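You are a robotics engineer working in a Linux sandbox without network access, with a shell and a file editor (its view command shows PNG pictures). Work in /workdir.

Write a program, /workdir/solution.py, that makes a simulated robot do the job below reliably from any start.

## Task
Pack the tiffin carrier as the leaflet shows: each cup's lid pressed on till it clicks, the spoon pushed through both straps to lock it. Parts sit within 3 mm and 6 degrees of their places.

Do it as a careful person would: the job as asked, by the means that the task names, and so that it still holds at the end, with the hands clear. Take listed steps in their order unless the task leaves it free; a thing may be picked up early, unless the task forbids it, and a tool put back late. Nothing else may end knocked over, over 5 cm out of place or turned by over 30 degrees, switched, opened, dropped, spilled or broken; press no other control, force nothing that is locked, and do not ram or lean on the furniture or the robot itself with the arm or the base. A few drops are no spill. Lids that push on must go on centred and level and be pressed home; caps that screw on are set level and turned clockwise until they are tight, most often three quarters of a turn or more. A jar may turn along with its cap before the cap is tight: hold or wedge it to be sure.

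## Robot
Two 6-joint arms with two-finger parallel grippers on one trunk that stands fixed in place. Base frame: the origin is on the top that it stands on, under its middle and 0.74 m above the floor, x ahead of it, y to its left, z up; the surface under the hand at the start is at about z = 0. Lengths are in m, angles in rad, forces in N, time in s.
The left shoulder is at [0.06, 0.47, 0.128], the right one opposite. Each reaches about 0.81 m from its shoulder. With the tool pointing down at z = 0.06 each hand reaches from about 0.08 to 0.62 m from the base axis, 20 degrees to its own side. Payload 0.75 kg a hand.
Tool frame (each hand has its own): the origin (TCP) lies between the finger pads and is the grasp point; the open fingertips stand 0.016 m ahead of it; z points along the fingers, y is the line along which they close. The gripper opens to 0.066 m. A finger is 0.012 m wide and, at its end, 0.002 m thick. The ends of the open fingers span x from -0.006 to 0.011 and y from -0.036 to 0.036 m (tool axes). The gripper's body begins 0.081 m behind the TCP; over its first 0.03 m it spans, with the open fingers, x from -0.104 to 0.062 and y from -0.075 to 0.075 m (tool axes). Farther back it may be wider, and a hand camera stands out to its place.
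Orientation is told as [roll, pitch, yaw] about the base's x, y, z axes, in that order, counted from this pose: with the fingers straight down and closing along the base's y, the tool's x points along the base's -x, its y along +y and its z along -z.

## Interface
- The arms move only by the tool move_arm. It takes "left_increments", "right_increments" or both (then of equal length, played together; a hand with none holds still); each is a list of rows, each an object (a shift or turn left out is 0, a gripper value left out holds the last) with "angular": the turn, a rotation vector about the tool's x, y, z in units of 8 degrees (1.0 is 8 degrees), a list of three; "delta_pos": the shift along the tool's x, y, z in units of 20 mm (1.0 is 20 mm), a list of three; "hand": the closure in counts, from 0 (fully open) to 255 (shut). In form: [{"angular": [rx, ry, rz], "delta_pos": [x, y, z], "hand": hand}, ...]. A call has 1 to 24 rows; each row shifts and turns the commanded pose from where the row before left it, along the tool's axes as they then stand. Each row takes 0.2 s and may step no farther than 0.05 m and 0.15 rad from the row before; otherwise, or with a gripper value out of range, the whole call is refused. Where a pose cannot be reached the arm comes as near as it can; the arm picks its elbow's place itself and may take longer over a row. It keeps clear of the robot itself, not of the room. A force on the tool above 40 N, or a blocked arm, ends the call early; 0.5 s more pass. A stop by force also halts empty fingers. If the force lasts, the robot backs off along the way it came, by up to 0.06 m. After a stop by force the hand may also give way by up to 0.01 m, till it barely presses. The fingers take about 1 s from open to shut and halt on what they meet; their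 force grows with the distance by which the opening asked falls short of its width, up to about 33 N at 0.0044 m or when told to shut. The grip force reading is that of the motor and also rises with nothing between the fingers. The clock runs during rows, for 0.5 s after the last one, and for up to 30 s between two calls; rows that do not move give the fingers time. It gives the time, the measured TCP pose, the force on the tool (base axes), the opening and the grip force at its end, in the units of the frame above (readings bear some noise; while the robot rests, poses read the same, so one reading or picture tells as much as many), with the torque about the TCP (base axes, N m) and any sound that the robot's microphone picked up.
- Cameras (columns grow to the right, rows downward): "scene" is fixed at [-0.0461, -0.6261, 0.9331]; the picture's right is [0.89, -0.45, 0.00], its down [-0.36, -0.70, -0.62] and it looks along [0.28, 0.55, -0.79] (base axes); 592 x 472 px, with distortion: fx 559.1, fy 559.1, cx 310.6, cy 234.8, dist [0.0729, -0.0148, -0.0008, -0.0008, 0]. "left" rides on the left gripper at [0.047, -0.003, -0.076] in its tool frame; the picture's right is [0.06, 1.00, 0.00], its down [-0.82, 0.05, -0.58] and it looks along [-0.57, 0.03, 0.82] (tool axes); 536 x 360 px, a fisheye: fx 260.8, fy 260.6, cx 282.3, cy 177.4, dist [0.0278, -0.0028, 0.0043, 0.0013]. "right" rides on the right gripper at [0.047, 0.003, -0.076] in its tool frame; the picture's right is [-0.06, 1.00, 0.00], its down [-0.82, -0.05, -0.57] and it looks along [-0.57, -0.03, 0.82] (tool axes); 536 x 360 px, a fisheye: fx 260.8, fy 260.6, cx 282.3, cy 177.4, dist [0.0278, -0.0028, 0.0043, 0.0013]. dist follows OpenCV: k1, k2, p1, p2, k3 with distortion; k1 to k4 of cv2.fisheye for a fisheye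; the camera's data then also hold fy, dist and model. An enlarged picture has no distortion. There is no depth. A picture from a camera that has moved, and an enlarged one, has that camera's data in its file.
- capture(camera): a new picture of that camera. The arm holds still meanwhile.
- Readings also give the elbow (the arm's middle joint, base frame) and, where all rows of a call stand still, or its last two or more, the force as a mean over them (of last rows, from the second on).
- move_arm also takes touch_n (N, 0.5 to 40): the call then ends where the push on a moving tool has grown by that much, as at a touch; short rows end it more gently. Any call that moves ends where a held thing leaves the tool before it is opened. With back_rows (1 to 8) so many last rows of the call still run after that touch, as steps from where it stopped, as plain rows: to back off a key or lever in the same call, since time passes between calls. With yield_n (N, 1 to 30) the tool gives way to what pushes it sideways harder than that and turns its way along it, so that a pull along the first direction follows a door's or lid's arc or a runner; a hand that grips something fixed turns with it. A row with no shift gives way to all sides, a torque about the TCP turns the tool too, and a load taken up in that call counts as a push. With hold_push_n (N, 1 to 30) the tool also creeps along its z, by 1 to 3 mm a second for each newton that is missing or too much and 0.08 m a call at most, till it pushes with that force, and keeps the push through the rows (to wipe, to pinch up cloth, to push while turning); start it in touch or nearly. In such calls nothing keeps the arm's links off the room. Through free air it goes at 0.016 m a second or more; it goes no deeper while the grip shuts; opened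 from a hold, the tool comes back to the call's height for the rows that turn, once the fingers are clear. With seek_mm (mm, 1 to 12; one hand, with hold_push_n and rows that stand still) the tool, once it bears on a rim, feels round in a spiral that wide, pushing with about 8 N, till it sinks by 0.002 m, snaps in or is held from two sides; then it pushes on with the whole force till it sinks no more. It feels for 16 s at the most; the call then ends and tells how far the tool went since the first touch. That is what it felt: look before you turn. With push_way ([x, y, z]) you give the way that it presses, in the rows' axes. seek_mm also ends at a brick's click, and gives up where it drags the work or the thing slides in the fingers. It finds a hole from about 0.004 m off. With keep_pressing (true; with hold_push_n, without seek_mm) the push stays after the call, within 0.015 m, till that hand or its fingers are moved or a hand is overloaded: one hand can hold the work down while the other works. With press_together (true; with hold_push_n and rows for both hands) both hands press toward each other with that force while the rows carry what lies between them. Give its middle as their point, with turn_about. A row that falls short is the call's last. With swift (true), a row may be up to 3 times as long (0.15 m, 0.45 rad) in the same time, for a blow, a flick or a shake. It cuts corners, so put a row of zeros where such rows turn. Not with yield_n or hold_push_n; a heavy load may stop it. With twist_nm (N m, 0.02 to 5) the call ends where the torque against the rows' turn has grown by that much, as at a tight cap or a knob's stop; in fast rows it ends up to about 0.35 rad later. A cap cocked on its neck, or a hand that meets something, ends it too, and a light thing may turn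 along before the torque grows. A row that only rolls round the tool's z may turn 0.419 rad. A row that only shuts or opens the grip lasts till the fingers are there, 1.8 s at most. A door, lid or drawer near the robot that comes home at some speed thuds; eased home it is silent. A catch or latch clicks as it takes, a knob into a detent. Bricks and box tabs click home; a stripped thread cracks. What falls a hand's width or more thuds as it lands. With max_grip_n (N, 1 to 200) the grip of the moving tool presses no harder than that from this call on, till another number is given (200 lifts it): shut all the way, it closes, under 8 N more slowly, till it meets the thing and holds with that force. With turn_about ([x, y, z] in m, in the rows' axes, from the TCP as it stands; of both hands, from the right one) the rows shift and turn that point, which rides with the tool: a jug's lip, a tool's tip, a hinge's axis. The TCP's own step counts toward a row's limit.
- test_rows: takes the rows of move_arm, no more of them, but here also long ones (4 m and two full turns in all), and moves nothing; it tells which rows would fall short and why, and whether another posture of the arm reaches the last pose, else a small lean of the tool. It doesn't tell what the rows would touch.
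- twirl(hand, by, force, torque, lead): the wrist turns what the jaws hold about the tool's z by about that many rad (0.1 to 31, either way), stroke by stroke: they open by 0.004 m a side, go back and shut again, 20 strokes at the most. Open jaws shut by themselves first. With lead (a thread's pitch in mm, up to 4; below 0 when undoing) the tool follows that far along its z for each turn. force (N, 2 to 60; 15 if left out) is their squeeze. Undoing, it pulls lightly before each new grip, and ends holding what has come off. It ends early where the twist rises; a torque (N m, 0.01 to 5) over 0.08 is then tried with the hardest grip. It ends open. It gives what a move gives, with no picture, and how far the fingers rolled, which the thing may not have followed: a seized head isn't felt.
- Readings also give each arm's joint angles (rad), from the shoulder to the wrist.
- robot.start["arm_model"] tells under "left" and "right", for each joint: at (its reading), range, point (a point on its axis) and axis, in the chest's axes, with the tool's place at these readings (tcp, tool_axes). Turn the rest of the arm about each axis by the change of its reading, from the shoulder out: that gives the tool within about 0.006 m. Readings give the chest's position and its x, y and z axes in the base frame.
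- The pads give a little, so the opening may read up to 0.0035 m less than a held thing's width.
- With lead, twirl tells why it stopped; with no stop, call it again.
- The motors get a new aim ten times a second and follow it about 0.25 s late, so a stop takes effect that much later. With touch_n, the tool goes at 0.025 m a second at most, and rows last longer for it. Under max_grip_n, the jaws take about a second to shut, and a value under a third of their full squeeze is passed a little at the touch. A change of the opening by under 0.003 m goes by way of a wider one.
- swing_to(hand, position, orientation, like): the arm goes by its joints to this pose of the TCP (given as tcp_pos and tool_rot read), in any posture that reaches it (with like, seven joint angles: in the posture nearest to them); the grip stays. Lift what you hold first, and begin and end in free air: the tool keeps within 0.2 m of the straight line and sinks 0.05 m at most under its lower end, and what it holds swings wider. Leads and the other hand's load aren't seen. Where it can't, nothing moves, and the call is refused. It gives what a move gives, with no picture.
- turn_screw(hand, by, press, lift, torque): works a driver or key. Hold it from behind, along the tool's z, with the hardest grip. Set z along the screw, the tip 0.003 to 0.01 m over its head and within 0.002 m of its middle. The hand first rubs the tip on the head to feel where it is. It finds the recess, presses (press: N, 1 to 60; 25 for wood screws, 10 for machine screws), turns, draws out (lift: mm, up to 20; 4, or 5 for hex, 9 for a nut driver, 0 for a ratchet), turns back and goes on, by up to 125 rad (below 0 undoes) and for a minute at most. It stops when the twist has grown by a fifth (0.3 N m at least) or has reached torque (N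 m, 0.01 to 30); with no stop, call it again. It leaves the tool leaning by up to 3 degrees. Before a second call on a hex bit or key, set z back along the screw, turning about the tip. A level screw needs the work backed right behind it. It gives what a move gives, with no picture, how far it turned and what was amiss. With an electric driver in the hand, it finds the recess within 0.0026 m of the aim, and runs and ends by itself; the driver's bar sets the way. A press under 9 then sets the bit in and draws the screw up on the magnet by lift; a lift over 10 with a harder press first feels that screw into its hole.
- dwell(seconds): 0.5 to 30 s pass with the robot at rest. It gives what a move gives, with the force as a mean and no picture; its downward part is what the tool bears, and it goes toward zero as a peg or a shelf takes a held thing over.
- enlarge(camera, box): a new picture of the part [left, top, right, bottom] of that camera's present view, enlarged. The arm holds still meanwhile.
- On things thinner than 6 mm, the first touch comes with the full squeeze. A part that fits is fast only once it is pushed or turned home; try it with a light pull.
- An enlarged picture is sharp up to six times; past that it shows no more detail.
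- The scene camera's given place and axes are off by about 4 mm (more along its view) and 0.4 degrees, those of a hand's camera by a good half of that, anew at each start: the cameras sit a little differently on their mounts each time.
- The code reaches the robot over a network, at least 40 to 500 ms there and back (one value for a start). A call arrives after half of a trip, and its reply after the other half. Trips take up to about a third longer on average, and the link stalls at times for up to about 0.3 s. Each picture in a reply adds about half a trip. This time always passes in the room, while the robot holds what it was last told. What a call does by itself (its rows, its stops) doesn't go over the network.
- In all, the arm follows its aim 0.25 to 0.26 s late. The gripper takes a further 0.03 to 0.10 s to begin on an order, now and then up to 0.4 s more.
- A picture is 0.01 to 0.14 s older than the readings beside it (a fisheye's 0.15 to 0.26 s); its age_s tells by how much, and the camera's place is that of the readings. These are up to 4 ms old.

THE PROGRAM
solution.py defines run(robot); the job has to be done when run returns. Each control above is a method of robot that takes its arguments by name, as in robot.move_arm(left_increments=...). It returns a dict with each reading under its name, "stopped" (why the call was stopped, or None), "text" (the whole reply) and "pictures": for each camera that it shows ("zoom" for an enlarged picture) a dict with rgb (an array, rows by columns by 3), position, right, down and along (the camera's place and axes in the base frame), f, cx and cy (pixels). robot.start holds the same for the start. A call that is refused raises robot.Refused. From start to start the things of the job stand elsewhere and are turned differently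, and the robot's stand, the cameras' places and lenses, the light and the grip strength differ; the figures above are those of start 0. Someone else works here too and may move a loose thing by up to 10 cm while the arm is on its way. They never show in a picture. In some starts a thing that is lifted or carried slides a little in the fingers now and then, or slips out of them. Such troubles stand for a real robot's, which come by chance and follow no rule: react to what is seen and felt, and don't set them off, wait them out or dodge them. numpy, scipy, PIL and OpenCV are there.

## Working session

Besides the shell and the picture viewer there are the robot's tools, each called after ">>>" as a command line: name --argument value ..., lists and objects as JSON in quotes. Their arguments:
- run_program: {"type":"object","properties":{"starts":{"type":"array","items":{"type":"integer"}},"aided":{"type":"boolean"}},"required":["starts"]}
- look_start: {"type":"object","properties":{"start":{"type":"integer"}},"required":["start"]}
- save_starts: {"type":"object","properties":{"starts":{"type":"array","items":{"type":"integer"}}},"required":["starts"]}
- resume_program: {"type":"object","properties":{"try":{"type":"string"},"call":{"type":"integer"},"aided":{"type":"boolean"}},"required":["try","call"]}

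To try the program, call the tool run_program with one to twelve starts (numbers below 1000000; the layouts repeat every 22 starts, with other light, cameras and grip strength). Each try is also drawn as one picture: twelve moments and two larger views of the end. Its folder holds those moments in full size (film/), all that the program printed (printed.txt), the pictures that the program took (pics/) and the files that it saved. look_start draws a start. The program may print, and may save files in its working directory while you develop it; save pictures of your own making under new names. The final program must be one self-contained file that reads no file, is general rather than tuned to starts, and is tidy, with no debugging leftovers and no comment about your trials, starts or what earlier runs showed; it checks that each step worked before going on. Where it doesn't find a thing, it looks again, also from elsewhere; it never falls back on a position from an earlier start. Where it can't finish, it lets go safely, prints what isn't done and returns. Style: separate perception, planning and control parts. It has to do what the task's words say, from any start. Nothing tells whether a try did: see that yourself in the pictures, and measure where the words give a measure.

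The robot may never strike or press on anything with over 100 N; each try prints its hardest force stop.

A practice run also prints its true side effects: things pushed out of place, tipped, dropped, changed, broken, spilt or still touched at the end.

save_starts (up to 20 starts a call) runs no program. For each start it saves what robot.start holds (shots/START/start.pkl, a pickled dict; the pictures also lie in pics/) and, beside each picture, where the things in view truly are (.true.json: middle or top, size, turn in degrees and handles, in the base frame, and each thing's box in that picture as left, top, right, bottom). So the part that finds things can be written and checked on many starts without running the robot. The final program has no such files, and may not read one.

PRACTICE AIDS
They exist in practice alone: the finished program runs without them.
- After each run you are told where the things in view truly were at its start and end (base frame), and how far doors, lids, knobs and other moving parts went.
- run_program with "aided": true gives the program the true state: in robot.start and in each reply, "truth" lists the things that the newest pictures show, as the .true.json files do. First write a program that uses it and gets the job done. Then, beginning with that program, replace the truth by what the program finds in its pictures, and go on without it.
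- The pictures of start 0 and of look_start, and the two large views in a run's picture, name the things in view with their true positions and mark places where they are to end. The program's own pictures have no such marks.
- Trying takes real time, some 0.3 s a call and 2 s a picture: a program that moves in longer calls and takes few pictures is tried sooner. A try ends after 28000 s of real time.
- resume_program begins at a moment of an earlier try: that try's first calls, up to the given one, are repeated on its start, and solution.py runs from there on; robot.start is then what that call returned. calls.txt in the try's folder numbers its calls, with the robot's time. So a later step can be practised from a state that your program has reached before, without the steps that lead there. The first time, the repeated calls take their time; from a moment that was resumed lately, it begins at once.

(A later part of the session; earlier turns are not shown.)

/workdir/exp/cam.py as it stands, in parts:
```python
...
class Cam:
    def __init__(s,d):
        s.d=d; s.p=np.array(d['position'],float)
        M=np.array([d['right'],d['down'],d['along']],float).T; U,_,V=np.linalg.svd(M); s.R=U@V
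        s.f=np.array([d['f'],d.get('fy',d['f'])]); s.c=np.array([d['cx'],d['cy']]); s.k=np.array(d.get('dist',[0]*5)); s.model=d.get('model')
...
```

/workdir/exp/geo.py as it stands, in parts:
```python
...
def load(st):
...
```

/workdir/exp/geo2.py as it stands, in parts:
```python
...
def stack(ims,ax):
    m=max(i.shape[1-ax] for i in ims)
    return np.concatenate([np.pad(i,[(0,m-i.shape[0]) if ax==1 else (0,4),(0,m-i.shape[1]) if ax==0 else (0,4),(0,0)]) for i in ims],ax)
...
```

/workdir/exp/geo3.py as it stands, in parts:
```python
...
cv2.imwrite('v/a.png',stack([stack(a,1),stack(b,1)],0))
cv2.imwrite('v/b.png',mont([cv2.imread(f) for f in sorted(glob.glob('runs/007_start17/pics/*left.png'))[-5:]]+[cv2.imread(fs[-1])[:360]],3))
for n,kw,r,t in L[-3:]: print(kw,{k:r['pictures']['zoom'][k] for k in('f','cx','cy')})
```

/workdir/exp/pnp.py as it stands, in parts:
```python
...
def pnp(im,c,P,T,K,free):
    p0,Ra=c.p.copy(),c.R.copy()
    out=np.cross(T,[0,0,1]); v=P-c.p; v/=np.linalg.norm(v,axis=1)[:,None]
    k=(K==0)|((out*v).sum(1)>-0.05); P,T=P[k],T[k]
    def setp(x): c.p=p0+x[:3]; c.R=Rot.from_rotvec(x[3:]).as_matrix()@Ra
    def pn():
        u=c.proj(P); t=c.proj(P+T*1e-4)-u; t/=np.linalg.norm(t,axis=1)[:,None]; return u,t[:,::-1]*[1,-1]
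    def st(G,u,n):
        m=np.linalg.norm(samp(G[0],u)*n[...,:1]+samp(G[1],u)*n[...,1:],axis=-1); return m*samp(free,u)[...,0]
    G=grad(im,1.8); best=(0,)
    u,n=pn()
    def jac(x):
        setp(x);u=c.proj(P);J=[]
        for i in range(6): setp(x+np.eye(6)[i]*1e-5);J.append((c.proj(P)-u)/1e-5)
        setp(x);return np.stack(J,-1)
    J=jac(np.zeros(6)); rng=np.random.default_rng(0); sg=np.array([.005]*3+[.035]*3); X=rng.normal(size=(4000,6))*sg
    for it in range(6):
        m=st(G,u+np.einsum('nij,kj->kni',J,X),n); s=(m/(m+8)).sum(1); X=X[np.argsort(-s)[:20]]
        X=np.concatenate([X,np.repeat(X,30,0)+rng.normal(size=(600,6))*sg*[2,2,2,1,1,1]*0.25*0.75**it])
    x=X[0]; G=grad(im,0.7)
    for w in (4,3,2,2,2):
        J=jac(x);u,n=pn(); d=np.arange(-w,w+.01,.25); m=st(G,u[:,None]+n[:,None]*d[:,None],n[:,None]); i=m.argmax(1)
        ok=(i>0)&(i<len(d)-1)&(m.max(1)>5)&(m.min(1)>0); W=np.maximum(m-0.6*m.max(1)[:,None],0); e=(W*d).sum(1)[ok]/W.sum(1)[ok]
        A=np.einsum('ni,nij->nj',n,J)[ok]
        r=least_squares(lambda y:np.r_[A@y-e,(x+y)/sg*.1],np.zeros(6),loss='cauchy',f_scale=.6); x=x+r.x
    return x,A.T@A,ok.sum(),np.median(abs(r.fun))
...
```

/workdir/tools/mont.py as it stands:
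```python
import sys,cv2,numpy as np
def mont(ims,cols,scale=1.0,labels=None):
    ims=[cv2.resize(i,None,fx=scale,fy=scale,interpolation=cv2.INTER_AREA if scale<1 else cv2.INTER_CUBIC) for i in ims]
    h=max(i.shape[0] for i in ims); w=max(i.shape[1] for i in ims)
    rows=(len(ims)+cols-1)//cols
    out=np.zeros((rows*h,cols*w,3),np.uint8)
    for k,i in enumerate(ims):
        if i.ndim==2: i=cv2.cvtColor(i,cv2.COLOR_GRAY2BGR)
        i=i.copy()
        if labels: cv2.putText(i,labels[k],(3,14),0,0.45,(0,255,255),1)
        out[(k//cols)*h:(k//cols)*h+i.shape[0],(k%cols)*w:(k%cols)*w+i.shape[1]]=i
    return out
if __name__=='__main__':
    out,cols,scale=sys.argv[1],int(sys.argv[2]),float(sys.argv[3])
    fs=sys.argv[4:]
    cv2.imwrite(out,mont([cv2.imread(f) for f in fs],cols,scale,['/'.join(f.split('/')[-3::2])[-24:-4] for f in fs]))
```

View /workdir/v/a.png

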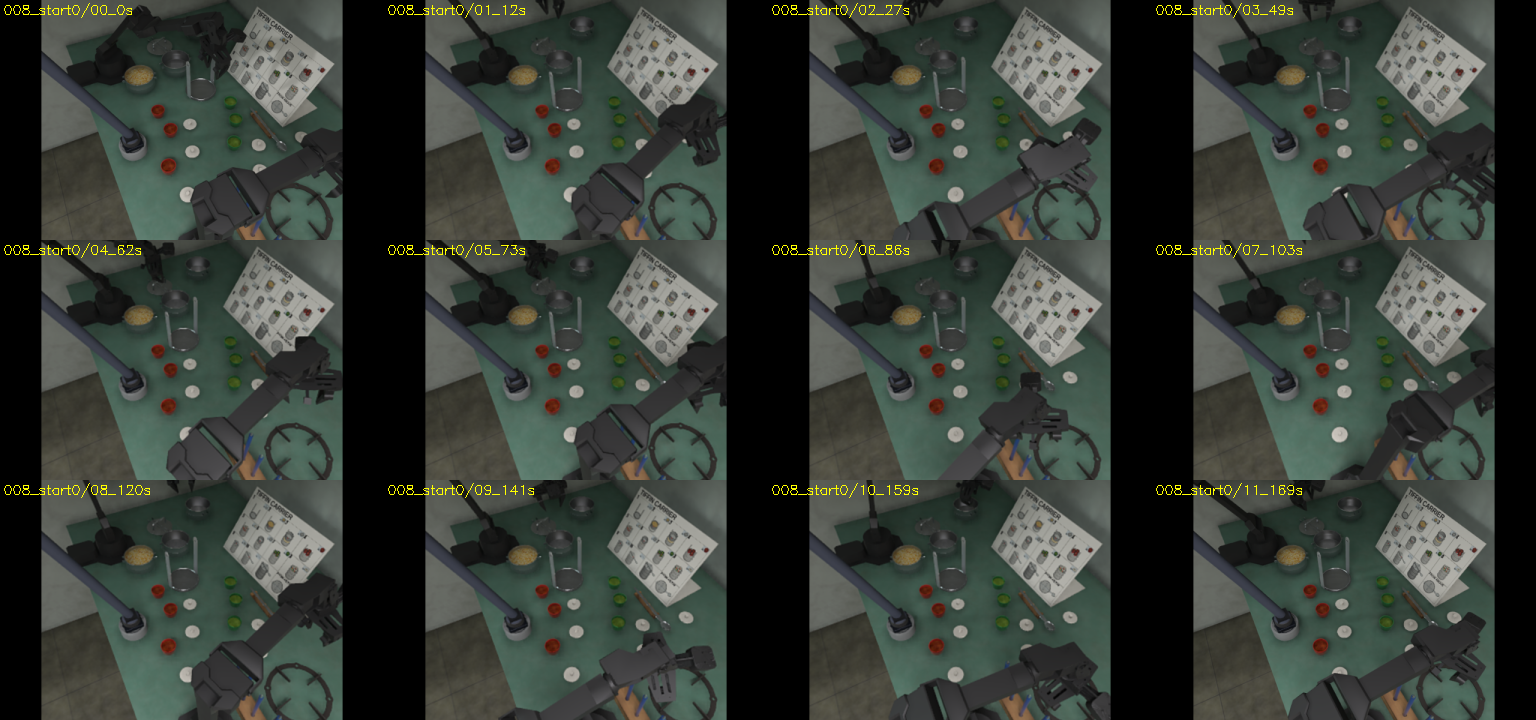

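```bash
cd /workdir; mkdir -p src
cat > src/00_head.py <<'E'
"""Packs a tiffin carrier: three tiers, six lidded cups, the cover and the locking spoon.

Models      shapes of the parts and of the robot, and the arms' kinematics
Perception  fits those shapes to the edges in pictures; one Kalman filter holds the
            poses of the parts and the calibration errors of the arms and cameras
Planning    grasps, set-down spots and collision-free paths
Control     follows joint paths while making up for the joints' friction
Job         the leaflet's steps, each of them checked before the next
"""
import itertools
from functools import lru_cache

import cv2
import numpy as np
from scipy.spatial import ConvexHull, cKDTree

MM = 1e-3
DEG = np.pi / 180
UP = np.array([0.0, 0.0, 1.0])
HANDS = ("left", "right")


class Setback(Exception):
    """A step did not work out this time."""


# ======================================================================================
# Models: poses
# ======================================================================================

def rot_x(angle):
    c, s = np.cos(angle), np.sin(angle)
    return np.array([[1, 0, 0], [0, c, -s], [0, s, c]])


def rot_y(angle):
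    c, s = np.cos(angle), np.sin(angle)
    return np.array([[c, 0, s], [0, 1, 0], [-s, 0, c]])


def rot_z(angle):
    c, s = np.cos(angle), np.sin(angle)
    return np.array([[c, -s, 0], [s, c, 0], [0, 0, 1]])


def rot_of(vector):
    return cv2.Rodrigues(np.asarray(vector, float))[0]


def vector_of(rot):
    sine = np.array([rot[2, 1] - rot[1, 2], rot[0, 2] - rot[2, 0], rot[1, 0] - rot[0, 1]]) / 2
    return sine if np.trace(rot) > 2.99999 else cv2.Rodrigues(rot)[0].ravel()


def pose(position=(0, 0, 0), rot=None):
    result = np.eye(4)
    result[:3, 3] = position
    if rot is not None:
        result[:3, :3] = rot
    return result


def inverse(t):
    return pose(-t[:3, 3] @ t[:3, :3], t[:3, :3].T)


def carry(t, points):
    return np.asarray(points) @ t[:3, :3].T + t[:3, 3]


def nudged(t, delta):
    """The pose shifted by delta[:3] and turned about its own origin by delta[3:]."""
    return pose(t[:3, 3] + delta[:3], rot_of(delta[3:]) @ t[:3, :3])


def difference(t, reference):
    """The delta that nudges the reference onto t."""
    return np.r_[t[:3, 3] - reference[:3, 3], vector_of(t[:3, :3] @ reference[:3, :3].T)]


def raised(t, height):
    return pose(UP * height) @ t


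def yaw_of(t):
    return np.arctan2(t[1, 0], t[0, 0])


def tilt_of(t):
    return np.arccos(np.clip(t[2, 2], -1, 1))


def levelled(t, height=None):
    """The pose turned upright by the shortest way, at the given height if there is one."""
    axis = np.cross(t[:3, 2], UP)
    rot = rot_of(axis / (norm(axis) + 1e-12) * tilt_of(t)) @ t[:3, :3]
    return pose([t[0, 3], t[1, 3], t[2, 3] if height is None else height], rot)


def lever(offset):
    """Maps a delta about one origin to the same motion about an origin at this offset."""
    result = np.eye(6)
    x, y, z = offset
    result[:3, 3:] = [[0, z, -y], [-z, 0, x], [y, -x, 0]]
    return result


def norm(vectors):
    return np.linalg.norm(vectors, axis=-1)


def unit(vectors):
    return vectors / (norm(vectors)[..., None] + 1e-12)


def wrapped(angle):
    return (angle + np.pi) % (2 * np.pi) - np.pi


def spread(across, height, tilt, turn):
    """Covariance of a delta from its standard deviations in mm and degrees."""
    return np.diag(np.square([across * MM, across * MM, height * MM,
                              tilt * DEG, tilt * DEG, turn * DEG]))


E
cat > src/10_shapes.py <<'E'
# ======================================================================================
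# Models: shapes (given in mm, kept in m)
#
# An edge sample is four vectors: its point, its tangent and the normals of the two
# faces that meet there.
# ======================================================================================

class Hull:
    """A convex solid. Only the edges of drawn solids are looked for in pictures."""

    def __init__(self, corners, drawn=True):
        corners = np.array(corners, float) * MM
        hull = ConvexHull(corners)
        self.drawn = drawn
        self.planes = np.unique(hull.equations.round(7), axis=0)
        normals = hull.equations[:, :3]
        self.ridges = np.array([
            [*corners[np.delete(hull.simplices[i], k)], normals[i], normals[j]]
            for i, neighbours in enumerate(hull.neighbors) for k, j in enumerate(neighbours)
            if j > i and normals[i] @ normals[j] < 0.9999])

    def distance(self, points):
        return (points @ self.planes[:, :3].T + self.planes[:, 3]).max(axis=1)

    def hides(self, eye, points, margin):
        outside = self.planes[:, :3] @ eye + self.planes[:, 3] - margin
        rate = (points - eye) @ self.planes[:, :3].T + 1e-15
        crossing = -outside / rate
        enter = np.where(rate < 0, crossing, 0).max(axis=1, initial=0)
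        leave = np.where(rate > 0, crossing, 1).min(axis=1, initial=1)
        return enter < leave

    def edges(self, step, eye=None):
        counts = np.maximum(1, norm(self.ridges[:, 1] - self.ridges[:, 0]) // step).astype(int)
        samples = np.repeat(self.ridges, counts, axis=0)
        share = np.concatenate([(np.arange(n) + 0.5) / n for n in counts])
        along = samples[:, 1] - samples[:, 0]
        samples[:, 0] += along * share[:, None]
        samples[:, 1] = unit(along)
        return samples


class Tube:
    """An upright ring or disc; its outside may taper to another radius at the foot."""

    def __init__(self, inner, outer, low, high, foot=None, drawn=True):
        self.inner, self.outer, self.low, self.high = np.array([inner, outer, low, high]) * MM
        self.foot = self.outer if foot is None else foot * MM
        self.drawn = drawn

    def radius_at(self, height):
        return np.interp(height, [self.low, self.high], [self.foot, self.outer])

    def distance(self, points):
        radius, height = np.hypot(points[:, 0], points[:, 1]), points[:, 2]
        across = radius - self.radius_at(height)
        if self.inner:
            across = np.maximum(across, self.inner - radius)
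        along = np.maximum(self.low - height, height - self.high)
        return np.where((across > 0) & (along > 0), np.hypot(across, along),
                        np.maximum(across, along))

    def hides(self, eye, points, margin):
        rays = points - eye + 1e-15
        ends = (np.array([[self.low - margin], [self.high + margin]]) - eye[2]) / rays[:, 2]
        enter, leave = np.clip(np.sort(ends, axis=0), 0, 1)
        nearest = np.clip(-rays[:, :2] @ eye[:2] / norm(rays[:, :2]) ** 2, enter, leave)
        spots = eye + rays * np.array([enter, nearest, leave])[..., None]
        radii = norm(spots[..., :2])
        meets = (enter < leave) & (radii < self.radius_at(spots[..., 2]) + margin).any(axis=0)
        return meets & (radii.max(axis=0) > self.inner - margin) if self.inner else meets

    def edges(self, step, eye=None):
        circles = [(self.outer, self.high, 1, 1), (self.foot, self.low, -1, 1)]
        if self.inner:
            circles.append((self.inner, self.high, 1, -1))
        samples = []
        for radius, height, facing, outward in circles:
            angles = np.linspace(0, 2 * np.pi, int(2 * np.pi * radius / step) + 4, endpoint=False)
            radial = np.c_[np.cos(angles), np.sin(angles), 0 * angles]
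            samples.append(np.stack([radial * radius + UP * height, np.cross(UP, radial),
                                     0 * radial + UP * facing, radial * outward], axis=1))
        if eye is not None and norm(eye[:2]) > self.outer:
            for side in (-1, 1):
                bearing = np.arctan2(eye[1], eye[0]) + side * np.arccos(self.outer / norm(eye[:2]))
                radial, tangent, _ = rot_z(bearing).T
                flank = unit(radial * (self.outer - self.foot) + UP * (self.high - self.low))
                samples += [[[radial * self.radius_at(z) + UP * z, flank,
                              unit(radial + tangent), unit(radial - tangent)]]
                            for z in np.arange(self.low + step, self.high - step, step)]
        return np.concatenate(samples)


class Shape:
    """A rigid union of solids."""

    def __init__(self, *solids):
        self.solids = solids
        self.skin = np.concatenate([solid.edges(4 * MM)[:, 0] for solid in solids])
        self.low, self.high = self.skin.min(axis=0) - 2 * MM, self.skin.max(axis=0) + 2 * MM
        self.centre = (self.low + self.high) / 2
        self.radius = norm(self.skin - self.centre).max() + 2 * MM

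    def gap_to(self, points, limit):
        """The least distance to these points, or the limit if that is less."""
        near = points[((points > self.low - limit) & (points < self.high + limit)).all(axis=1)]
        if not len(near):
            return limit
        return min(limit, *(solid.distance(near).min() for solid in self.solids))

    def hides(self, eye, points, margin):
        """Which points the shape, grown by the margin, hides from the eye."""
        hidden = np.zeros(len(points), bool)
        near = norm(np.cross(unit(points - eye), self.centre - eye)) < self.radius + margin
        if near.any():
            for solid in self.solids:
                if solid.distance(eye[None])[0] > margin + 2 * MM:
                    hidden[near] |= solid.hides(eye, points[near], margin)
        return hidden

    def outline(self, eye, step, creases):
        """The edge samples that the eye sees; sharp edges inside the contour are optional."""
        samples = np.concatenate([s.edges(step, eye) for s in self.solids if s.drawn])
        to_eye = unit(eye - samples[:, 0])
        facing = np.einsum("nij,nj->ni", samples[:, 2:], to_eye) > 0
        seen = facing[:, 0] != facing[:, 1]
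        if creases:
            seen |= facing.all(axis=1) & ((samples[:, 2] * samples[:, 3]).sum(axis=1) < 0.5)
        samples = samples[seen & (abs((samples[:, 1] * to_eye).sum(axis=1)) < 0.98)]
        return samples[~self.hides(eye, samples[:, 0], -0.3 * MM)]


def box(xs, ys, zs, drawn=True):
    return Hull(list(itertools.product(xs, ys, zs)), drawn)


def lugs(zs):
    return [box((sx * 62, sx * 74), (sy * 12, sy * 15), zs) for sx in (-1, 1) for sy in (-1, 1)]


def strap(side):
    xs = (side * 66, side * 69)
    profile = [(11, 3), (11, 193.5), (4, 203.3)]
    return Hull([(x, sy * y, z) for x in xs for y, z in profile for sy in (-1, 1)])


def tier(*filling):
    return Shape(Tube(61.7, 64.4, 6, 62, foot=63.7), Tube(0, 59, 0, 3, drawn=False),
                 *lugs((40, 52)), *filling)


def cover():
    ring = [(4.3 * np.cos(a), 4.3 * np.sin(a)) for a in np.arange(10) * np.pi / 5]
    bar = Hull([(u, y, 45.5 + v) for u, v in ring for y in (-36, 36)])
    legs = [Hull([(u, y + v, z) for u, v in ring for z in (9, 40)]) for y in (-40, 40)]
    rails = [box((-60, 60), (side * 6.5, side * 9), (8, 12)) for side in (-1, 1)]
    return Shape(Tube(0, 64.2, 6, 9), Tube(0, 60.5, 0, 6, drawn=False), bar, *legs, *rails,
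                 *lugs((8, 20)))


def spoon():
    def blade(*stations):
        return Hull([(x, side * y, z) for x, y in stations for side in (-1, 1) for z in (-1.4, 1.4)])
    bowl = Hull([(96.5 + 23 * np.cos(a) * np.cos(b), 15.7 * np.sin(a) * np.cos(b), 3.2 * np.sin(b))
                 for a in np.arange(28) * np.pi / 14 for b in (-1.1, -0.4, 0, 0.4, 1.1)])
    return Shape(blade((-119.5, 2), (-110, 5), (41, 5)), blade((41, 8.3), (75, 5)), bowl)


CUP = Shape(Tube(24.9, 27.2, 1, 32, foot=25), Tube(0, 24.2, 0, 21.6, drawn=False))
SHAPES = {
    "frame": Shape(Tube(0, 69, 0, 5), Tube(61, 64.7, 5, 10), strap(1), strap(-1)),
    "rice tier": tier(Tube(0, 61.7, 3, 47, drawn=False)),
    "empty tier": tier(),
    "pickle cup": CUP,
    "chutney cup": CUP,
    "lid": Shape(Tube(0, 27.1, 5.5, 7.5), Tube(0, 24.5, 0, 5.5, drawn=False), Tube(0, 6.2, 7, 20)),
    "cover": cover(),
    "spoon": spoon(),
    "spoon rest": Shape(box((-95, 45), (-14, 14), (0, 4)), box((-93, -83), (-13.5, 13.5), (3, 12)),
                        box((31, 41), (-13.5, 13.5), (3, 12))),
}


E
cat > src/20_robot.py <<'E'
# ======================================================================================
# Models: the robot
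#
# Joint vectors hold waist, shoulder, elbow, forearm roll, wrist pitch and wrist roll,
# with the right arm's signs for both arms.
# ======================================================================================

UPPER_ARM, UPPER_ARM_BEND, FOREARM, HAND_LENGTH = 0.3059, 0.1961, 0.3, 0.1998
JOINT_LOW = np.array([-3.05, -1.81, 0.035, -3.05, -1.83, -3.05])
JOINT_HIGH = np.array([3.05, 1.22, 3.10, 3.05, 2.19, 3.05])
TOOL_DOWN = np.diag([-1.0, 1.0, -1.0])
FINGERTIP = np.array([2.5, 0, 16]) * MM
FULL_OPENING = 66 * MM


def finger(side):
    """A finger, in tool axes but with y counted from its pad."""
    def slab(*sections, drawn):
        return Hull([(x, side * y, z) for z, xs, ys in sections for x in xs for y in ys], drawn)
    return Shape(slab((16, (-3.5, 7.5), (0, 1.5)), (-34, (-20.5, 19.5), (4.4, 23.5)), drawn=True),
                 slab((-31, (-20, 19), (4, 23)), (-47, (-25, 30), (5, 26)),
                      (-62, (-28, 30), (6, 26)), (-77, (-20, 22), (6, 26)), drawn=False))


FINGERS = {side: finger(side) for side in (-1, 1)}
PALM = Shape(box((-24, 27), (-76, 76), (-110, -76)), box((20, 62), (-13, 13), (-97, -71)),
             box((-116, -30), (-26, 26), (-142, -94)), box((-42, 30), (-32, 32), (-225, -85)))
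UPPER_ARM_SHAPE = Shape(box((-22, 22), (-30, 30), (0, 320)), box((-22, 85), (-45, 45), (265, 330)))
FOREARM_SHAPE = Shape(box((-28, 28), (-40, 40), (-25, 325)))
ARM_BASE = Shape(Tube(0, 72, 0, 160), Tube(0, 108, 0, 14), box((-200, 0), (-50, 50), (0, 50)))
HEAD_POLE = Shape(Tube(0, 42, 0, 85), Tube(0, 22, 0, 560), Tube(0, 85, 540, 760))


def link_poses(joints):
    """Upper arm, forearm and tool, seen from the shoulder."""
    upper = rot_z(joints[0]) @ rot_y(joints[1])
    fore = upper @ rot_y(joints[2])
    tool = fore @ rot_z(joints[3]) @ rot_y(joints[4]) @ rot_z(joints[5])
    elbow = upper @ rot_y(UPPER_ARM_BEND)[:, 2] * UPPER_ARM
    tcp = elbow + fore[:, 2] * FOREARM + tool[:, 2] * HAND_LENGTH
    return pose(rot=upper), pose(elbow, fore), pose(tcp, tool)


def joints_for(tool):
    """The elbow-up joints for a tool pose seen from the shoulder; stretched if too far."""
    wrist = tool[:3, 3] - tool[:3, 2] * HAND_LENGTH
    waist = np.arctan2(wrist[1], wrist[0])
    cosine = (wrist @ wrist - UPPER_ARM ** 2 - FOREARM ** 2) / (2 * UPPER_ARM * FOREARM)
    bend = np.arccos(np.clip(cosine, -1, 1))
    lean = (np.arctan2(norm(wrist[:2]), wrist[2])
            - np.arctan2(FOREARM * np.sin(bend), UPPER_ARM + FOREARM * np.cos(bend)))
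    m = (rot_z(waist) @ rot_y(lean + bend)).T @ tool[:3, :3]
    return np.array([waist, lean - UPPER_ARM_BEND, bend + UPPER_ARM_BEND,
                     np.arctan2(m[1, 2], m[0, 2]), np.arccos(np.clip(m[2, 2], -1, 1)),
                     np.arctan2(m[2, 1], -m[2, 0])])


def joint_torques(joints, forces):
    """The torques from forces that act on the given links (0 to 2) at the given points."""
    upper, fore, tool = link_poses(joints)
    wrist = carry(fore, UP * FOREARM)
    axes = np.array([UP, upper[:3, 1], upper[:3, 1], fore[:3, 2],
                     fore[:3, :3] @ rot_z(joints[3])[:, 1], tool[:3, 2]])
    origins = np.array([0 * UP, 0 * UP, fore[:3, 3], wrist, wrist, wrist])
    torques = np.zeros(6)
    for link, point, force in forces:
        count = (2, 3, 6)[link]
        arms = carry((upper, fore, tool)[link], point) - origins
        torques[:count] += (np.cross(arms, force) * axes).sum(axis=1)[:count]
    return torques


def gravity_torques(joints):
    return joint_torques(joints, [(0, [0.03, 0, 0.15], -7.8 * UP), (1, [0, 0, 0.15], -7.4 * UP),
                                  (2, [0, 0, -0.12], -7.4 * UP)])


class Limb:
    """An arm as the program knows it: its readings and the errors found in them.

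    The errors are joint offsets, the joints' sag under gravity, and the deltas of the
    shoulder and of the camera's mount.
    """

    DOUBT = np.diag(np.square([0.03] * 6 + [1e-6, 0.002, 0.003, 0.015, 0.015, 1e-6]
                              + [0.005] * 3 + [0.01] * 3 + [0.002] * 3 + [0.004] * 3))

    def __init__(self, name, start, camera):
        model = start["arm_model"][name]
        self.name = name
        self.shoulder = pose(np.add(start["chest position"], model["point"][1]))
        self.errors = np.zeros(len(self.DOUBT))
        self.read(start)
        self.mount = inverse(self.read_tool(self.joints)) @ camera

    def read(self, reply):
        roll, pitch, yaw = reply[self.name + "_tool_rot"]
        tool = pose(reply[self.name + "_tcp_pos"], rot_z(yaw) @ rot_y(pitch) @ rot_x(roll) @ TOOL_DOWN)
        self.joints = joints_for(inverse(self.shoulder) @ tool)
        self.opening = reply[self.name + "_grip_width"]

    def read_camera(self, camera):
        self.joints = joints_for(inverse(self.shoulder) @ camera @ inverse(self.mount))

    def read_tool(self, joints):
        """The tool pose that the robot itself reckons from these readings."""
        return self.shoulder @ link_poses(joints)[2]

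    def slack(self, joints):
        return self.errors[:6] + self.errors[6:12] * cached_gravity(tuple(joints.round(2)))

    def links(self, joints=None):
        joints = self.joints if joints is None else joints
        shoulder = nudged(self.shoulder, self.errors[12:18])
        return [shoulder @ link for link in link_poses(joints + self.slack(joints))]

    def pose(self, joints=None):
        """Where the tool truly is at these readings."""
        return self.links(joints)[2]

    def camera(self):
        return self.pose() @ nudged(self.mount, self.errors[18:])

    def solve(self, tool):
        """The readings at which the tool truly has this pose, if it is within reach."""
        true = joints_for(inverse(nudged(self.shoulder, self.errors[12:18])) @ tool)
        return true - self.slack(true - self.slack(true))

    def shapes(self, joints=None, opening=None):
        """The moving links with their poses; the fingers come last."""
        upper, fore, tool = self.links(joints)
        half = (self.opening if opening is None else opening) / 2
        return [(UPPER_ARM_SHAPE, upper), (FOREARM_SHAPE, fore), (PALM, tool),
                *((shape, tool @ pose([0, side * half, 0])) for side, shape in FINGERS.items())]

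    def base(self):
        return ARM_BASE, levelled(self.shoulder, 0)

    def correct(self, change):
        self.errors = self.errors + change

    def sensitivity(self, quantity):
        """How the delta of a pose, given as a function, depends on the errors."""
        errors, reference, columns = self.errors, quantity(), []
        for change in np.eye(len(errors)) * 1e-5:
            self.errors = errors + change
            columns.append(difference(quantity(), reference) / 1e-5)
        self.errors = errors
        return np.array(columns).T


@lru_cache(maxsize=4096)
def cached_gravity(joints):
    return gravity_torques(np.array(joints))


E
cat > src/30_vision.py <<'E'
# ======================================================================================
# Perception: pictures and their edges
# ======================================================================================

def camera_pose(data):
    u, _, v = np.linalg.svd(np.array([data["right"], data["down"], data["along"]], float).T)
    return pose(data["position"], u @ v)


class Lens:
    """Maps between camera axes and pixels."""

    def __init__(self, data):
        self.focal = np.array([data["f"], data.get("fy", data["f"])])
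        self.centre = np.array([data["cx"], data["cy"]]) - 0.5
        self.size = np.array(data["rgb"].shape[1::-1])
        self.model = data.get("model")
        self.dist = np.array(data.get("dist", np.zeros(5)), float)

    def project(self, points):
        k = self.dist
        if self.model == "fisheye":
            radius = norm(points[..., :2]) + 1e-12
            angle = np.arctan2(radius, points[..., 2])
            a2 = np.minimum(angle ** 2, 2.5)
            gain = angle * (1 + a2 * (k[0] + a2 * (k[1] + a2 * (k[2] + a2 * k[3])))) / radius
            return points[..., :2] * gain[..., None] * self.focal + self.centre
        flat = points[..., :2] / np.maximum(points[..., 2:], 1e-3)
        if self.model:
            r2 = np.minimum((flat ** 2).sum(axis=-1, keepdims=True), 1.0)
            skew = k[[3, 2]]
            gain = 1 + r2 * (k[0] + r2 * (k[1] + r2 * k[4])) + 2 * (flat @ skew)[..., None]
            flat = flat * gain + r2 * skew
        return flat * self.focal + self.centre

    def rays(self, pixels):
        flat = ((np.asarray(pixels, float) - self.centre) / self.focal)[:, None]
        if self.model:
            undistort = cv2.fisheye.undistortPoints if self.model == "fisheye" else cv2.undistortPoints
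            flat = undistort(flat, np.eye(3), self.dist)
        return np.c_[flat[:, 0], np.ones(len(flat))]

    def shows(self, pixels, border=4):
        inside = ((pixels > border) & (pixels < self.size - 1 - border)).all(axis=-1)
        if self.model == "fisheye":
            inside &= norm((pixels - self.centre) / self.focal) < 1.08
        return inside


def sample(image, pixels):
    """Bilinear values of an image at a list of pixels."""
    pixels = np.clip(pixels, 0, np.array(image.shape[1::-1]) - 1.001)
    (u, v), (a, b) = pixels.astype(int).T, (pixels % 1).T
    return ((image[v, u].T * (1 - a) + image[v, u + 1].T * a) * (1 - b)
            + (image[v + 1, u].T * (1 - a) + image[v + 1, u + 1].T * a) * b).T


class Picture:
    """A picture from the named camera, with its edge points, their normals and weights."""

    def __init__(self, data, camera):
        self.camera, self.rgb = camera, data["rgb"]
        self.lens, self.read_pose = Lens(data), camera_pose(data)
        smooth = cv2.GaussianBlur(self.rgb.astype(np.float32), (0, 0), 0.9)
        gx, gy = cv2.Scharr(smooth, -1, 1, 0) / 32, cv2.Scharr(smooth, -1, 0, 1) / 32
        xx, xy, yy = ((a * b).sum(axis=2) for a, b in ((gx, gx), (gx, gy), (gy, gy)))
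        slope = np.sqrt((xx + yy + np.hypot(xx - yy, 2 * xy)) / 2)
        grain = max(0.3, np.percentile(slope[slope > 0][::7], 35))
        rows, columns = np.nonzero(slope > 2 * grain)
        angles = np.arctan2(2 * xy[rows, columns], (xx - yy)[rows, columns]) / 2
        spots, normals = np.c_[columns, rows], np.c_[np.cos(angles), np.sin(angles)]
        here = slope[rows, columns]
        far_back, back, ahead, far_ahead = (sample(slope, spots + normals * d) for d in (-3, -1, 1, 3))
        weights = np.minimum(1, (here - np.minimum(far_back, far_ahead)) / (4 * grain))
        keep = (here > back) & (here >= ahead) & (weights > 0.35)
        offsets = (ahead - back)[keep] / (2 * (2 * here - ahead - back)[keep])
        self.normals, self.weights = normals[keep], weights[keep]
        self.spots = spots[keep] + self.normals * offsets[:, None]
        self.tree = cKDTree(self.spots)


def mosaic(tiles):
    """One picture made of enlarged parts of the same view."""
    focal = min(tile["f"] for tile in tiles)
    lenses = [Lens(tile) for tile in tiles]
    low = np.min([-lens.centre / lens.focal for lens in lenses], axis=0) * focal
    high = np.max([(lens.size - lens.centre) / lens.focal for lens in lenses], axis=0) * focal
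    size = tuple((high - low).astype(int).tolist())
    total, weight = 0, 1e-6
    for tile, lens in zip(tiles, lenses):
        scale = focal / tile["f"]
        warp = np.c_[np.eye(2) * scale, -low - lens.centre * scale]
        ramps = [np.clip(np.minimum(np.arange(n), np.arange(n)[::-1]) - 2, 0, 30) for n in lens.size]
        share = cv2.warpAffine(np.outer(ramps[1], ramps[0]).astype(np.float32), warp, size)[..., None]
        total = total + share * cv2.warpAffine(tile["rgb"], warp, size, flags=cv2.INTER_CUBIC)
        weight = weight + share
    return {**tiles[0], "rgb": (total / weight).round().astype(np.uint8),
            "f": focal, "cx": 0.5 - low[0], "cy": 0.5 - low[1]}


class EdgeMap:
    """A grid that tells how well an edge of each direction is borne out at each place."""

    BINS = 12

    def __init__(self, spots, normals, weights, low, high, cell):
        self.low, self.cell = low, cell
        self.size = np.maximum(2, ((high - low) / cell).astype(int) + 2)
        inside = np.flatnonzero(((spots > low) & (spots < high)).all(axis=1))
        inside = inside[np.argsort(weights[inside])]
        u, v = ((spots[inside] - low) / cell + 0.5).astype(int).T
        grid = np.zeros((self.BINS, self.size[1], self.size[0]), np.float32)
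        grid[self.bin_of(normals[inside]), v, u] = weights[inside]
        self.grid = np.maximum(grid, 0.7 * np.maximum(np.roll(grid, 1, 0), np.roll(grid, -1, 0)))
        for layer in self.grid:
            layer[:] = np.minimum(1, 2.1 * cv2.GaussianBlur(layer, (0, 0), 0.9))
            layer -= 0.7 * cv2.blur(layer, (13, 13))
            layer[[0, -1]] = layer[:, [0, -1]] = 0

    def bin_of(self, normals):
        turns = np.arctan2(normals[..., 1], normals[..., 0]) / np.pi
        return np.rint(turns * self.BINS).astype(int) % self.BINS

    def support(self, spots, normals):
        cells = np.clip(((spots - self.low) / self.cell + 0.5).astype(np.int32), 0, self.size - 1)
        return self.grid[self.bin_of(normals), cells[..., 1], cells[..., 0]]

    def sweep(self, offsets, normals):
        """The mean support of a flat template, for its origin in every cell."""
        total = np.zeros(self.grid.shape[1:], np.float32)
        height, width = total.shape
        for (u, v), k in zip(np.rint(offsets / self.cell).astype(int), self.bin_of(normals)):
            if abs(u) < width and abs(v) < height:
                total[max(0, -v):height - max(0, v), max(0, -u):width - max(0, u)] += \
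                    self.grid[k, max(0, v):height + min(0, v), max(0, u):width + min(0, u)]
        return total / len(offsets)


# ======================================================================================
# Perception: fitting outlines
# ======================================================================================

def visible_outline(shape, place, picture, camera, screens):
    """The edge samples of a placed shape that the picture shows past the screens.

    A screen is a shape, its pose and a margin. Also gives the share of the outline shown.
    """
    eye = carry(inverse(place), camera[:3, 3])
    pixel = max(norm(eye - shape.centre), 0.05) / picture.lens.focal[0]
    samples = shape.outline(eye, np.clip(4 * pixel, 2 * MM, 5 * MM), pixel < 0.65 * MM)
    samples = samples @ place[:3, :3].T
    samples[:, 0] += place[:3, 3]
    count = max(1, len(samples))
    samples = samples[picture.lens.shows(picture.lens.project(carry(inverse(camera), samples[:, 0])))]
    for screen, where, margin in screens:
        if len(samples):
            back = inverse(where)
            samples = samples[~screen.hides(carry(back, camera[:3, 3]), carry(back, samples[:, 0]), margin)]
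    return samples, len(samples) / count


class Fit:
    """Finds the delta, about an origin, that lays edge samples onto a picture's edges.

    `quality` is the share of samples that met an edge. `rows @ delta = values` is what
    the picture says, scaled to unit noise.
    """

    def __init__(self, picture, camera, samples, origin, doubt):
        self.picture, self.view = picture, inverse(camera)
        self.samples, self.origin = samples, origin
        self.doubt = doubt + spread(0.05, 0.05, 0.02, 0.02)
        self.pixel = np.median(norm(samples[:, 0] - camera[:3, 3])) / picture.lens.focal[0]
        self.tolerance = np.hypot(0.6, 0.25 * MM / self.pixel)
        self.delta = np.zeros(6)
        self.search()
        self.refine()

    def projection(self, delta):
        """Pixels, outward normals and the pixels' derivatives by the delta."""
        def project(points):
            return self.picture.lens.project(carry(self.view, points))
        rot = rot_of(delta[3:])
        arms = (self.samples[:, 0] - self.origin) @ rot.T
        points = self.origin + delta[:3] + arms
        pixels = project(points)
        by_shift = np.stack([project(points + e * 1e-6) - pixels for e in np.eye(3)], axis=2) / 1e-6
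        tangents = np.einsum("nij,nj->ni", by_shift, self.samples[:, 1] @ rot.T)
        outward = np.einsum("nij,nj->ni", by_shift, self.samples[:, 2:].sum(axis=1) @ rot.T)
        normals = unit(tangents[:, ::-1] * [1, -1])
        normals *= np.where((normals * outward).sum(axis=1) < 0, -1, 1)[:, None]
        return pixels, normals, np.concatenate([by_shift, np.cross(arms[:, None], by_shift)], axis=2)

    def search(self):
        """Tries deltas drawn from the doubt, narrowing down on ever finer edge maps."""
        random = np.random.default_rng(0)
        root = np.linalg.cholesky(self.doubt)
        some = random.permutation(len(self.samples))[:220]
        pixels, normals, slopes = (a[some] for a in self.projection(self.delta))
        across = np.einsum("ni,nij->nj", normals, slopes) @ root
        powers, axes = np.linalg.eigh(across.T @ across / len(across))
        reach = np.sqrt(np.maximum(powers, 1e-9))
        if reach[-1] < 0.7 * self.tolerance:
            return
        root = root @ axes
        low = np.maximum(pixels.min(axis=0) - 6 * reach[-1] - 12, -12)
        high = np.minimum(pixels.max(axis=0) + 6 * reach[-1] + 12, self.picture.lens.size + 12)
        finest = 1.5 * self.tolerance
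        cell, best = max(finest, reach[-1] / 4), np.zeros(6)
        trials = np.r_[[best], 1.4 * random.normal(size=(1500, 6))]
        for _ in range(8):
            edges = EdgeMap(self.picture.spots, self.picture.normals, self.picture.weights, low, high, cell)
            for width in (1.0, 0.5):
                moved = pixels + ((trials - best) @ (slopes @ root).reshape(-1, 6).T).reshape(len(trials), -1, 2)
                scores = edges.support(moved, normals).mean(axis=1) - 0.004 * (trials ** 2).sum(axis=1)
                elite = trials[np.argsort(-scores)[:24]]
                steps = random.normal(size=(480, 6)) * np.minimum(0.6, width * cell / reach)
                trials = np.r_[elite, np.repeat(elite, 20, axis=0) + steps]
            best = trials[0]
            self.delta = root @ best
            if cell <= finest:
                break
            cell = max(finest, cell / 1.7)
            pixels, normals, slopes = (a[some] for a in self.projection(self.delta))

    def offsets(self, pixels, normals, window):
        """The distance along each normal to the nearest edge of like direction, or inf."""
        picture = self.picture
        gaps, found = picture.tree.query(pixels, k=8, distance_upper_bound=window + 0.7)
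        found = np.minimum(found, len(picture.spots) - 1)
        alike = abs(np.einsum("nkj,nj->nk", picture.normals[found], normals)) > 0.92
        costs = np.where(alike, gaps + 2 * self.tolerance * (1 - picture.weights[found]), np.inf)
        chosen = found[np.arange(len(found)), costs.argmin(axis=1)]
        along = ((picture.spots[chosen] - pixels) * normals).sum(axis=1)
        return np.where(np.isfinite(costs.min(axis=1)), along, np.inf), picture.weights[chosen]

    def refine(self):
        """Robust least squares, with the outline's apparent swelling as a seventh unknown."""
        prior = np.zeros((7, 7))
        prior[:6, :6] = np.linalg.inv(self.doubt)
        prior[6, 6] = (0.5 * self.tolerance) ** -2
        state = np.r_[self.delta, 0]
        for window in np.array([4, 3, 3, 2.5, 2.5]) * self.tolerance:
            pixels, normals, slopes = self.projection(state[:6])
            offsets, strengths = self.offsets(pixels + normals * state[6], normals, window)
            met = np.isfinite(offsets)
            design = np.c_[np.einsum("ni,nij->nj", normals, slopes), np.ones(len(met))][met]
            weights = strengths[met] / (self.tolerance ** 2 + offsets[met] ** 2) / (1 + met.sum() / 80)
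            information = design.T @ (design * weights[:, None])
            pull = design.T @ (weights * offsets[met]) + information @ state
            state = np.linalg.solve(information + prior, pull)
        self.delta = state[:6]
        self.hits = (abs(offsets) < 1.6 * self.tolerance) * np.minimum(1, 1.5 * strengths)
        self.quality = self.hits.mean()
        coupling = information[:6, 6] / (information[6, 6] + prior[6, 6])
        powers, axes = np.linalg.eigh(information[:6, :6] - np.outer(coupling, information[6, :6]))
        roots = np.sqrt(np.maximum(powers, 1e-3))
        self.rows = axes.T * roots[:, None]
        self.values = axes.T @ (pull[:6] - coupling * pull[6]) / roots


E
cat > tools/lib.py <<'E'
import glob,sys,pickle,json,time,os
sys.path.insert(0,'/workdir/tools')
from mont import mont
for _f in sorted(glob.glob('/workdir/src/[0-8]*.py')): exec(compile(open(_f).read(),_f,'exec'))
np.set_printoptions(precision=2,suppress=True,linewidth=200)
def loadpic(f):
    d=json.load(open(f[:-4]+'.json')); d['rgb']=cv2.imread(f)[...,::-1].copy(); return d
KIND={'tiffin frame':'frame','tiffin cover':'cover','locking spoon':'spoon','cup lid':'lid'}
def truth_pose(t):
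    k=KIND.get(t['name'],t['name'])
    return k,pose(t['centre'][:2]+[0.0134 if k=='spoon' else t['foot_top_z'][0]],rot_z(t['yaw']*DEG))
def shot(s):
    return pickle.load(open(f'/workdir/shots/{s}/start.pkl','rb')),json.load(open(f'/workdir/shots/{s}/pics/000_scene.true.json'))['things']
def dots(im,uv,col=(0,255,255),k=1):
    for u in uv:
        if abs(u).max()<5000: cv2.circle(im,(int((u[0]+.5)*k*16-8),int((u[1]+.5)*k*16-8)),12,col,-1,cv2.LINE_AA,4)
def bgr(rgb,k=1,gain=1.0): return cv2.resize(np.clip(rgb[...,::-1]*float(gain),0,255).astype(np.uint8),None,fx=k,fy=k,interpolation=cv2.INTER_CUBIC if k>=1 else cv2.INTER_AREA)
E
cat > exp/fing.py <<'E'
exec(open('tools/lib.py').read())
from scipy.optimize import least_squares
data=[]  # (group, picture, mount, opening)
g=0
for s in range(40):
    if s==4: continue
    st,_=shot(s)
    for h in HANDS:
        l=Limb(h,st,camera_pose(st['pictures'][h])); data.append((g,Picture(st['pictures'][h],h),l.mount,0.066,h))
        if s==17 and h=='left':
            for f,w in zip(sorted(glob.glob('runs/007_start17/pics/*left.png'))[-5:],(0.0655,.054,.0328,.0117,0)): data.append((g,Picture(loadpic(f),h),l.mount,w,h))
        g+=1
for h in HANDS:
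    M=np.array([np.r_[d[2][:3,3],vector_of(d[2][:3,:3])] for d in data if d[4]==h]); print(h,M.mean(0)*1e3,M.std(0)*1e3)
def lines(p,side,w):
    # near-outer edge, far-inner edge, tip inner edge
    xa0,xa1,xb0,xb1,yi0,yi1,yo0,yo1,yn0=p
    L=[((xb0,yo0,16),(xb1,yo1,-34),.04,.75,14),((xa0,yi0,16),(xa1,yi1,-34),.04,1.2,16),((xa0,yi0,16),(xb0,yn0,16),.2,.8,4)]
    P=np.concatenate([np.array(a)+np.outer(np.linspace(t0,t1,n),np.subtract(b,a)) for a,b,t0,t1,n in L]); T=np.concatenate([np.tile(np.subtract(b,a),(n,1)) for a,b,t0,t1,n in L])
    return (P*MM+[0,w/2,0])*[1,side,1],unit(T*[1.,side,1])
def both(p,w): 
    a,b=lines(p,1,w),lines(p,-1,w); return np.r_[a[0],b[0]],np.r_[a[1],b[1]]
p=np.array([-3.5,-20.5,7.5,19.5,0,4.4,1.5,23.5,0]); p0=p.copy(); D=np.zeros((g,6)); sg=np.array([.002]*3+[.004]*3)
for it in range(4):
    if it<2:
      for gi,pic,M,w,h in data:
        if w<0.0659: continue
        P,T=both(p,w); S=np.stack([P,T,T,T],1); f=Fit(pic,M,S,M[:3,3],np.diag((sg*1.5)**2)); D[gi]=-f.delta
    A=[];b=[]
    for gi,pic,M,w,h in data:
        pr=lambda p,d,e=0: pic.lens.project(carry(inverse(nudged(M,d)),both(p,w)[0]+both(p,w)[1]*e))
        u=pr(p,D[gi]); n=unit((pr(p,D[gi],1e-5)-u)[:,::-1]*[1,-1]); f.picture=pic; off,_=f.offsets(u,n,5); ok=np.isfinite(off)
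        if ok.mean()<.7: continue
        J=np.zeros((len(u),9+6*g))
        for i in range(9): J[:,i]=((pr(p+np.eye(9)[i]*1e-3,D[gi])-u)*n).sum(1)/1e-3
        for i in range(6): J[:,9+6*gi+i]=((pr(p,D[gi]+np.eye(6)[i]*1e-6)-u)*n).sum(1)/1e-6
        wt=1/np.sqrt(.3+off[ok]**2); A.append(J[ok]*wt[:,None]); b.append(off[ok]*wt)
    n_=len(A);A=np.concatenate(A);b=np.concatenate(b); S=np.r_[[3]*9,np.tile(sg,g)]; x=np.r_[p-p0,D.ravel()]
    dx=np.linalg.solve(A.T@A+np.diag(S**-2.),A.T@b-x/S**2); p=p+dx[:9]; D+=dx[9:].reshape(-1,6)
    print(n_,p,np.median(abs(b)),D.mean(0)*1e3,D.std(0)*1e3)
E
python3 exp/fing.py
```

```text
left [  47.06   -2.81  -74.86 -490.37 -461.13 1459.17] [0.23 0.16 0.26 1.14 1.05 1.08]
right [  47.06    3.02  -76.74 -469.   -497.59 1574.5 ] [0.66 0.59 0.22 1.26 1.04 0.91]
83 [ -1.79 -17.96   8.1   19.15  -0.04   4.01   1.23  21.43   0.12] 0.6259809860371992 [-0.03 -0.27  0.17 -0.21  0.03  1.09] [2.19 1.43 2.5  2.29 1.8  2.35]
83 [ -1.81 -17.82   8.21  18.85  -0.01   3.96   1.28  21.22   0.05] 0.303153713244936 [-0.03 -0.25 -0.25  0.1  -0.05  1.1 ] [2.15 1.44 2.59 2.71 1.95 2.22]
83 [ -1.83 -17.81   8.13  18.84   0.     3.97   1.61  21.06   0.05] 0.17519045644779868 [-0.02 -0.25 -0.3   0.09 -0.06  1.13] [2.15 1.44 2.59 2.79 2.13 2.29]
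83 [ -1.84 -17.83   8.09  18.81   0.01   3.98   1.78  21.11   0.05] 0.16437961846291835 [-0.02 -0.26 -0.32  0.08 -0.06  1.11] [2.15 1.44 2.59 2.82 2.17 2.28]
```

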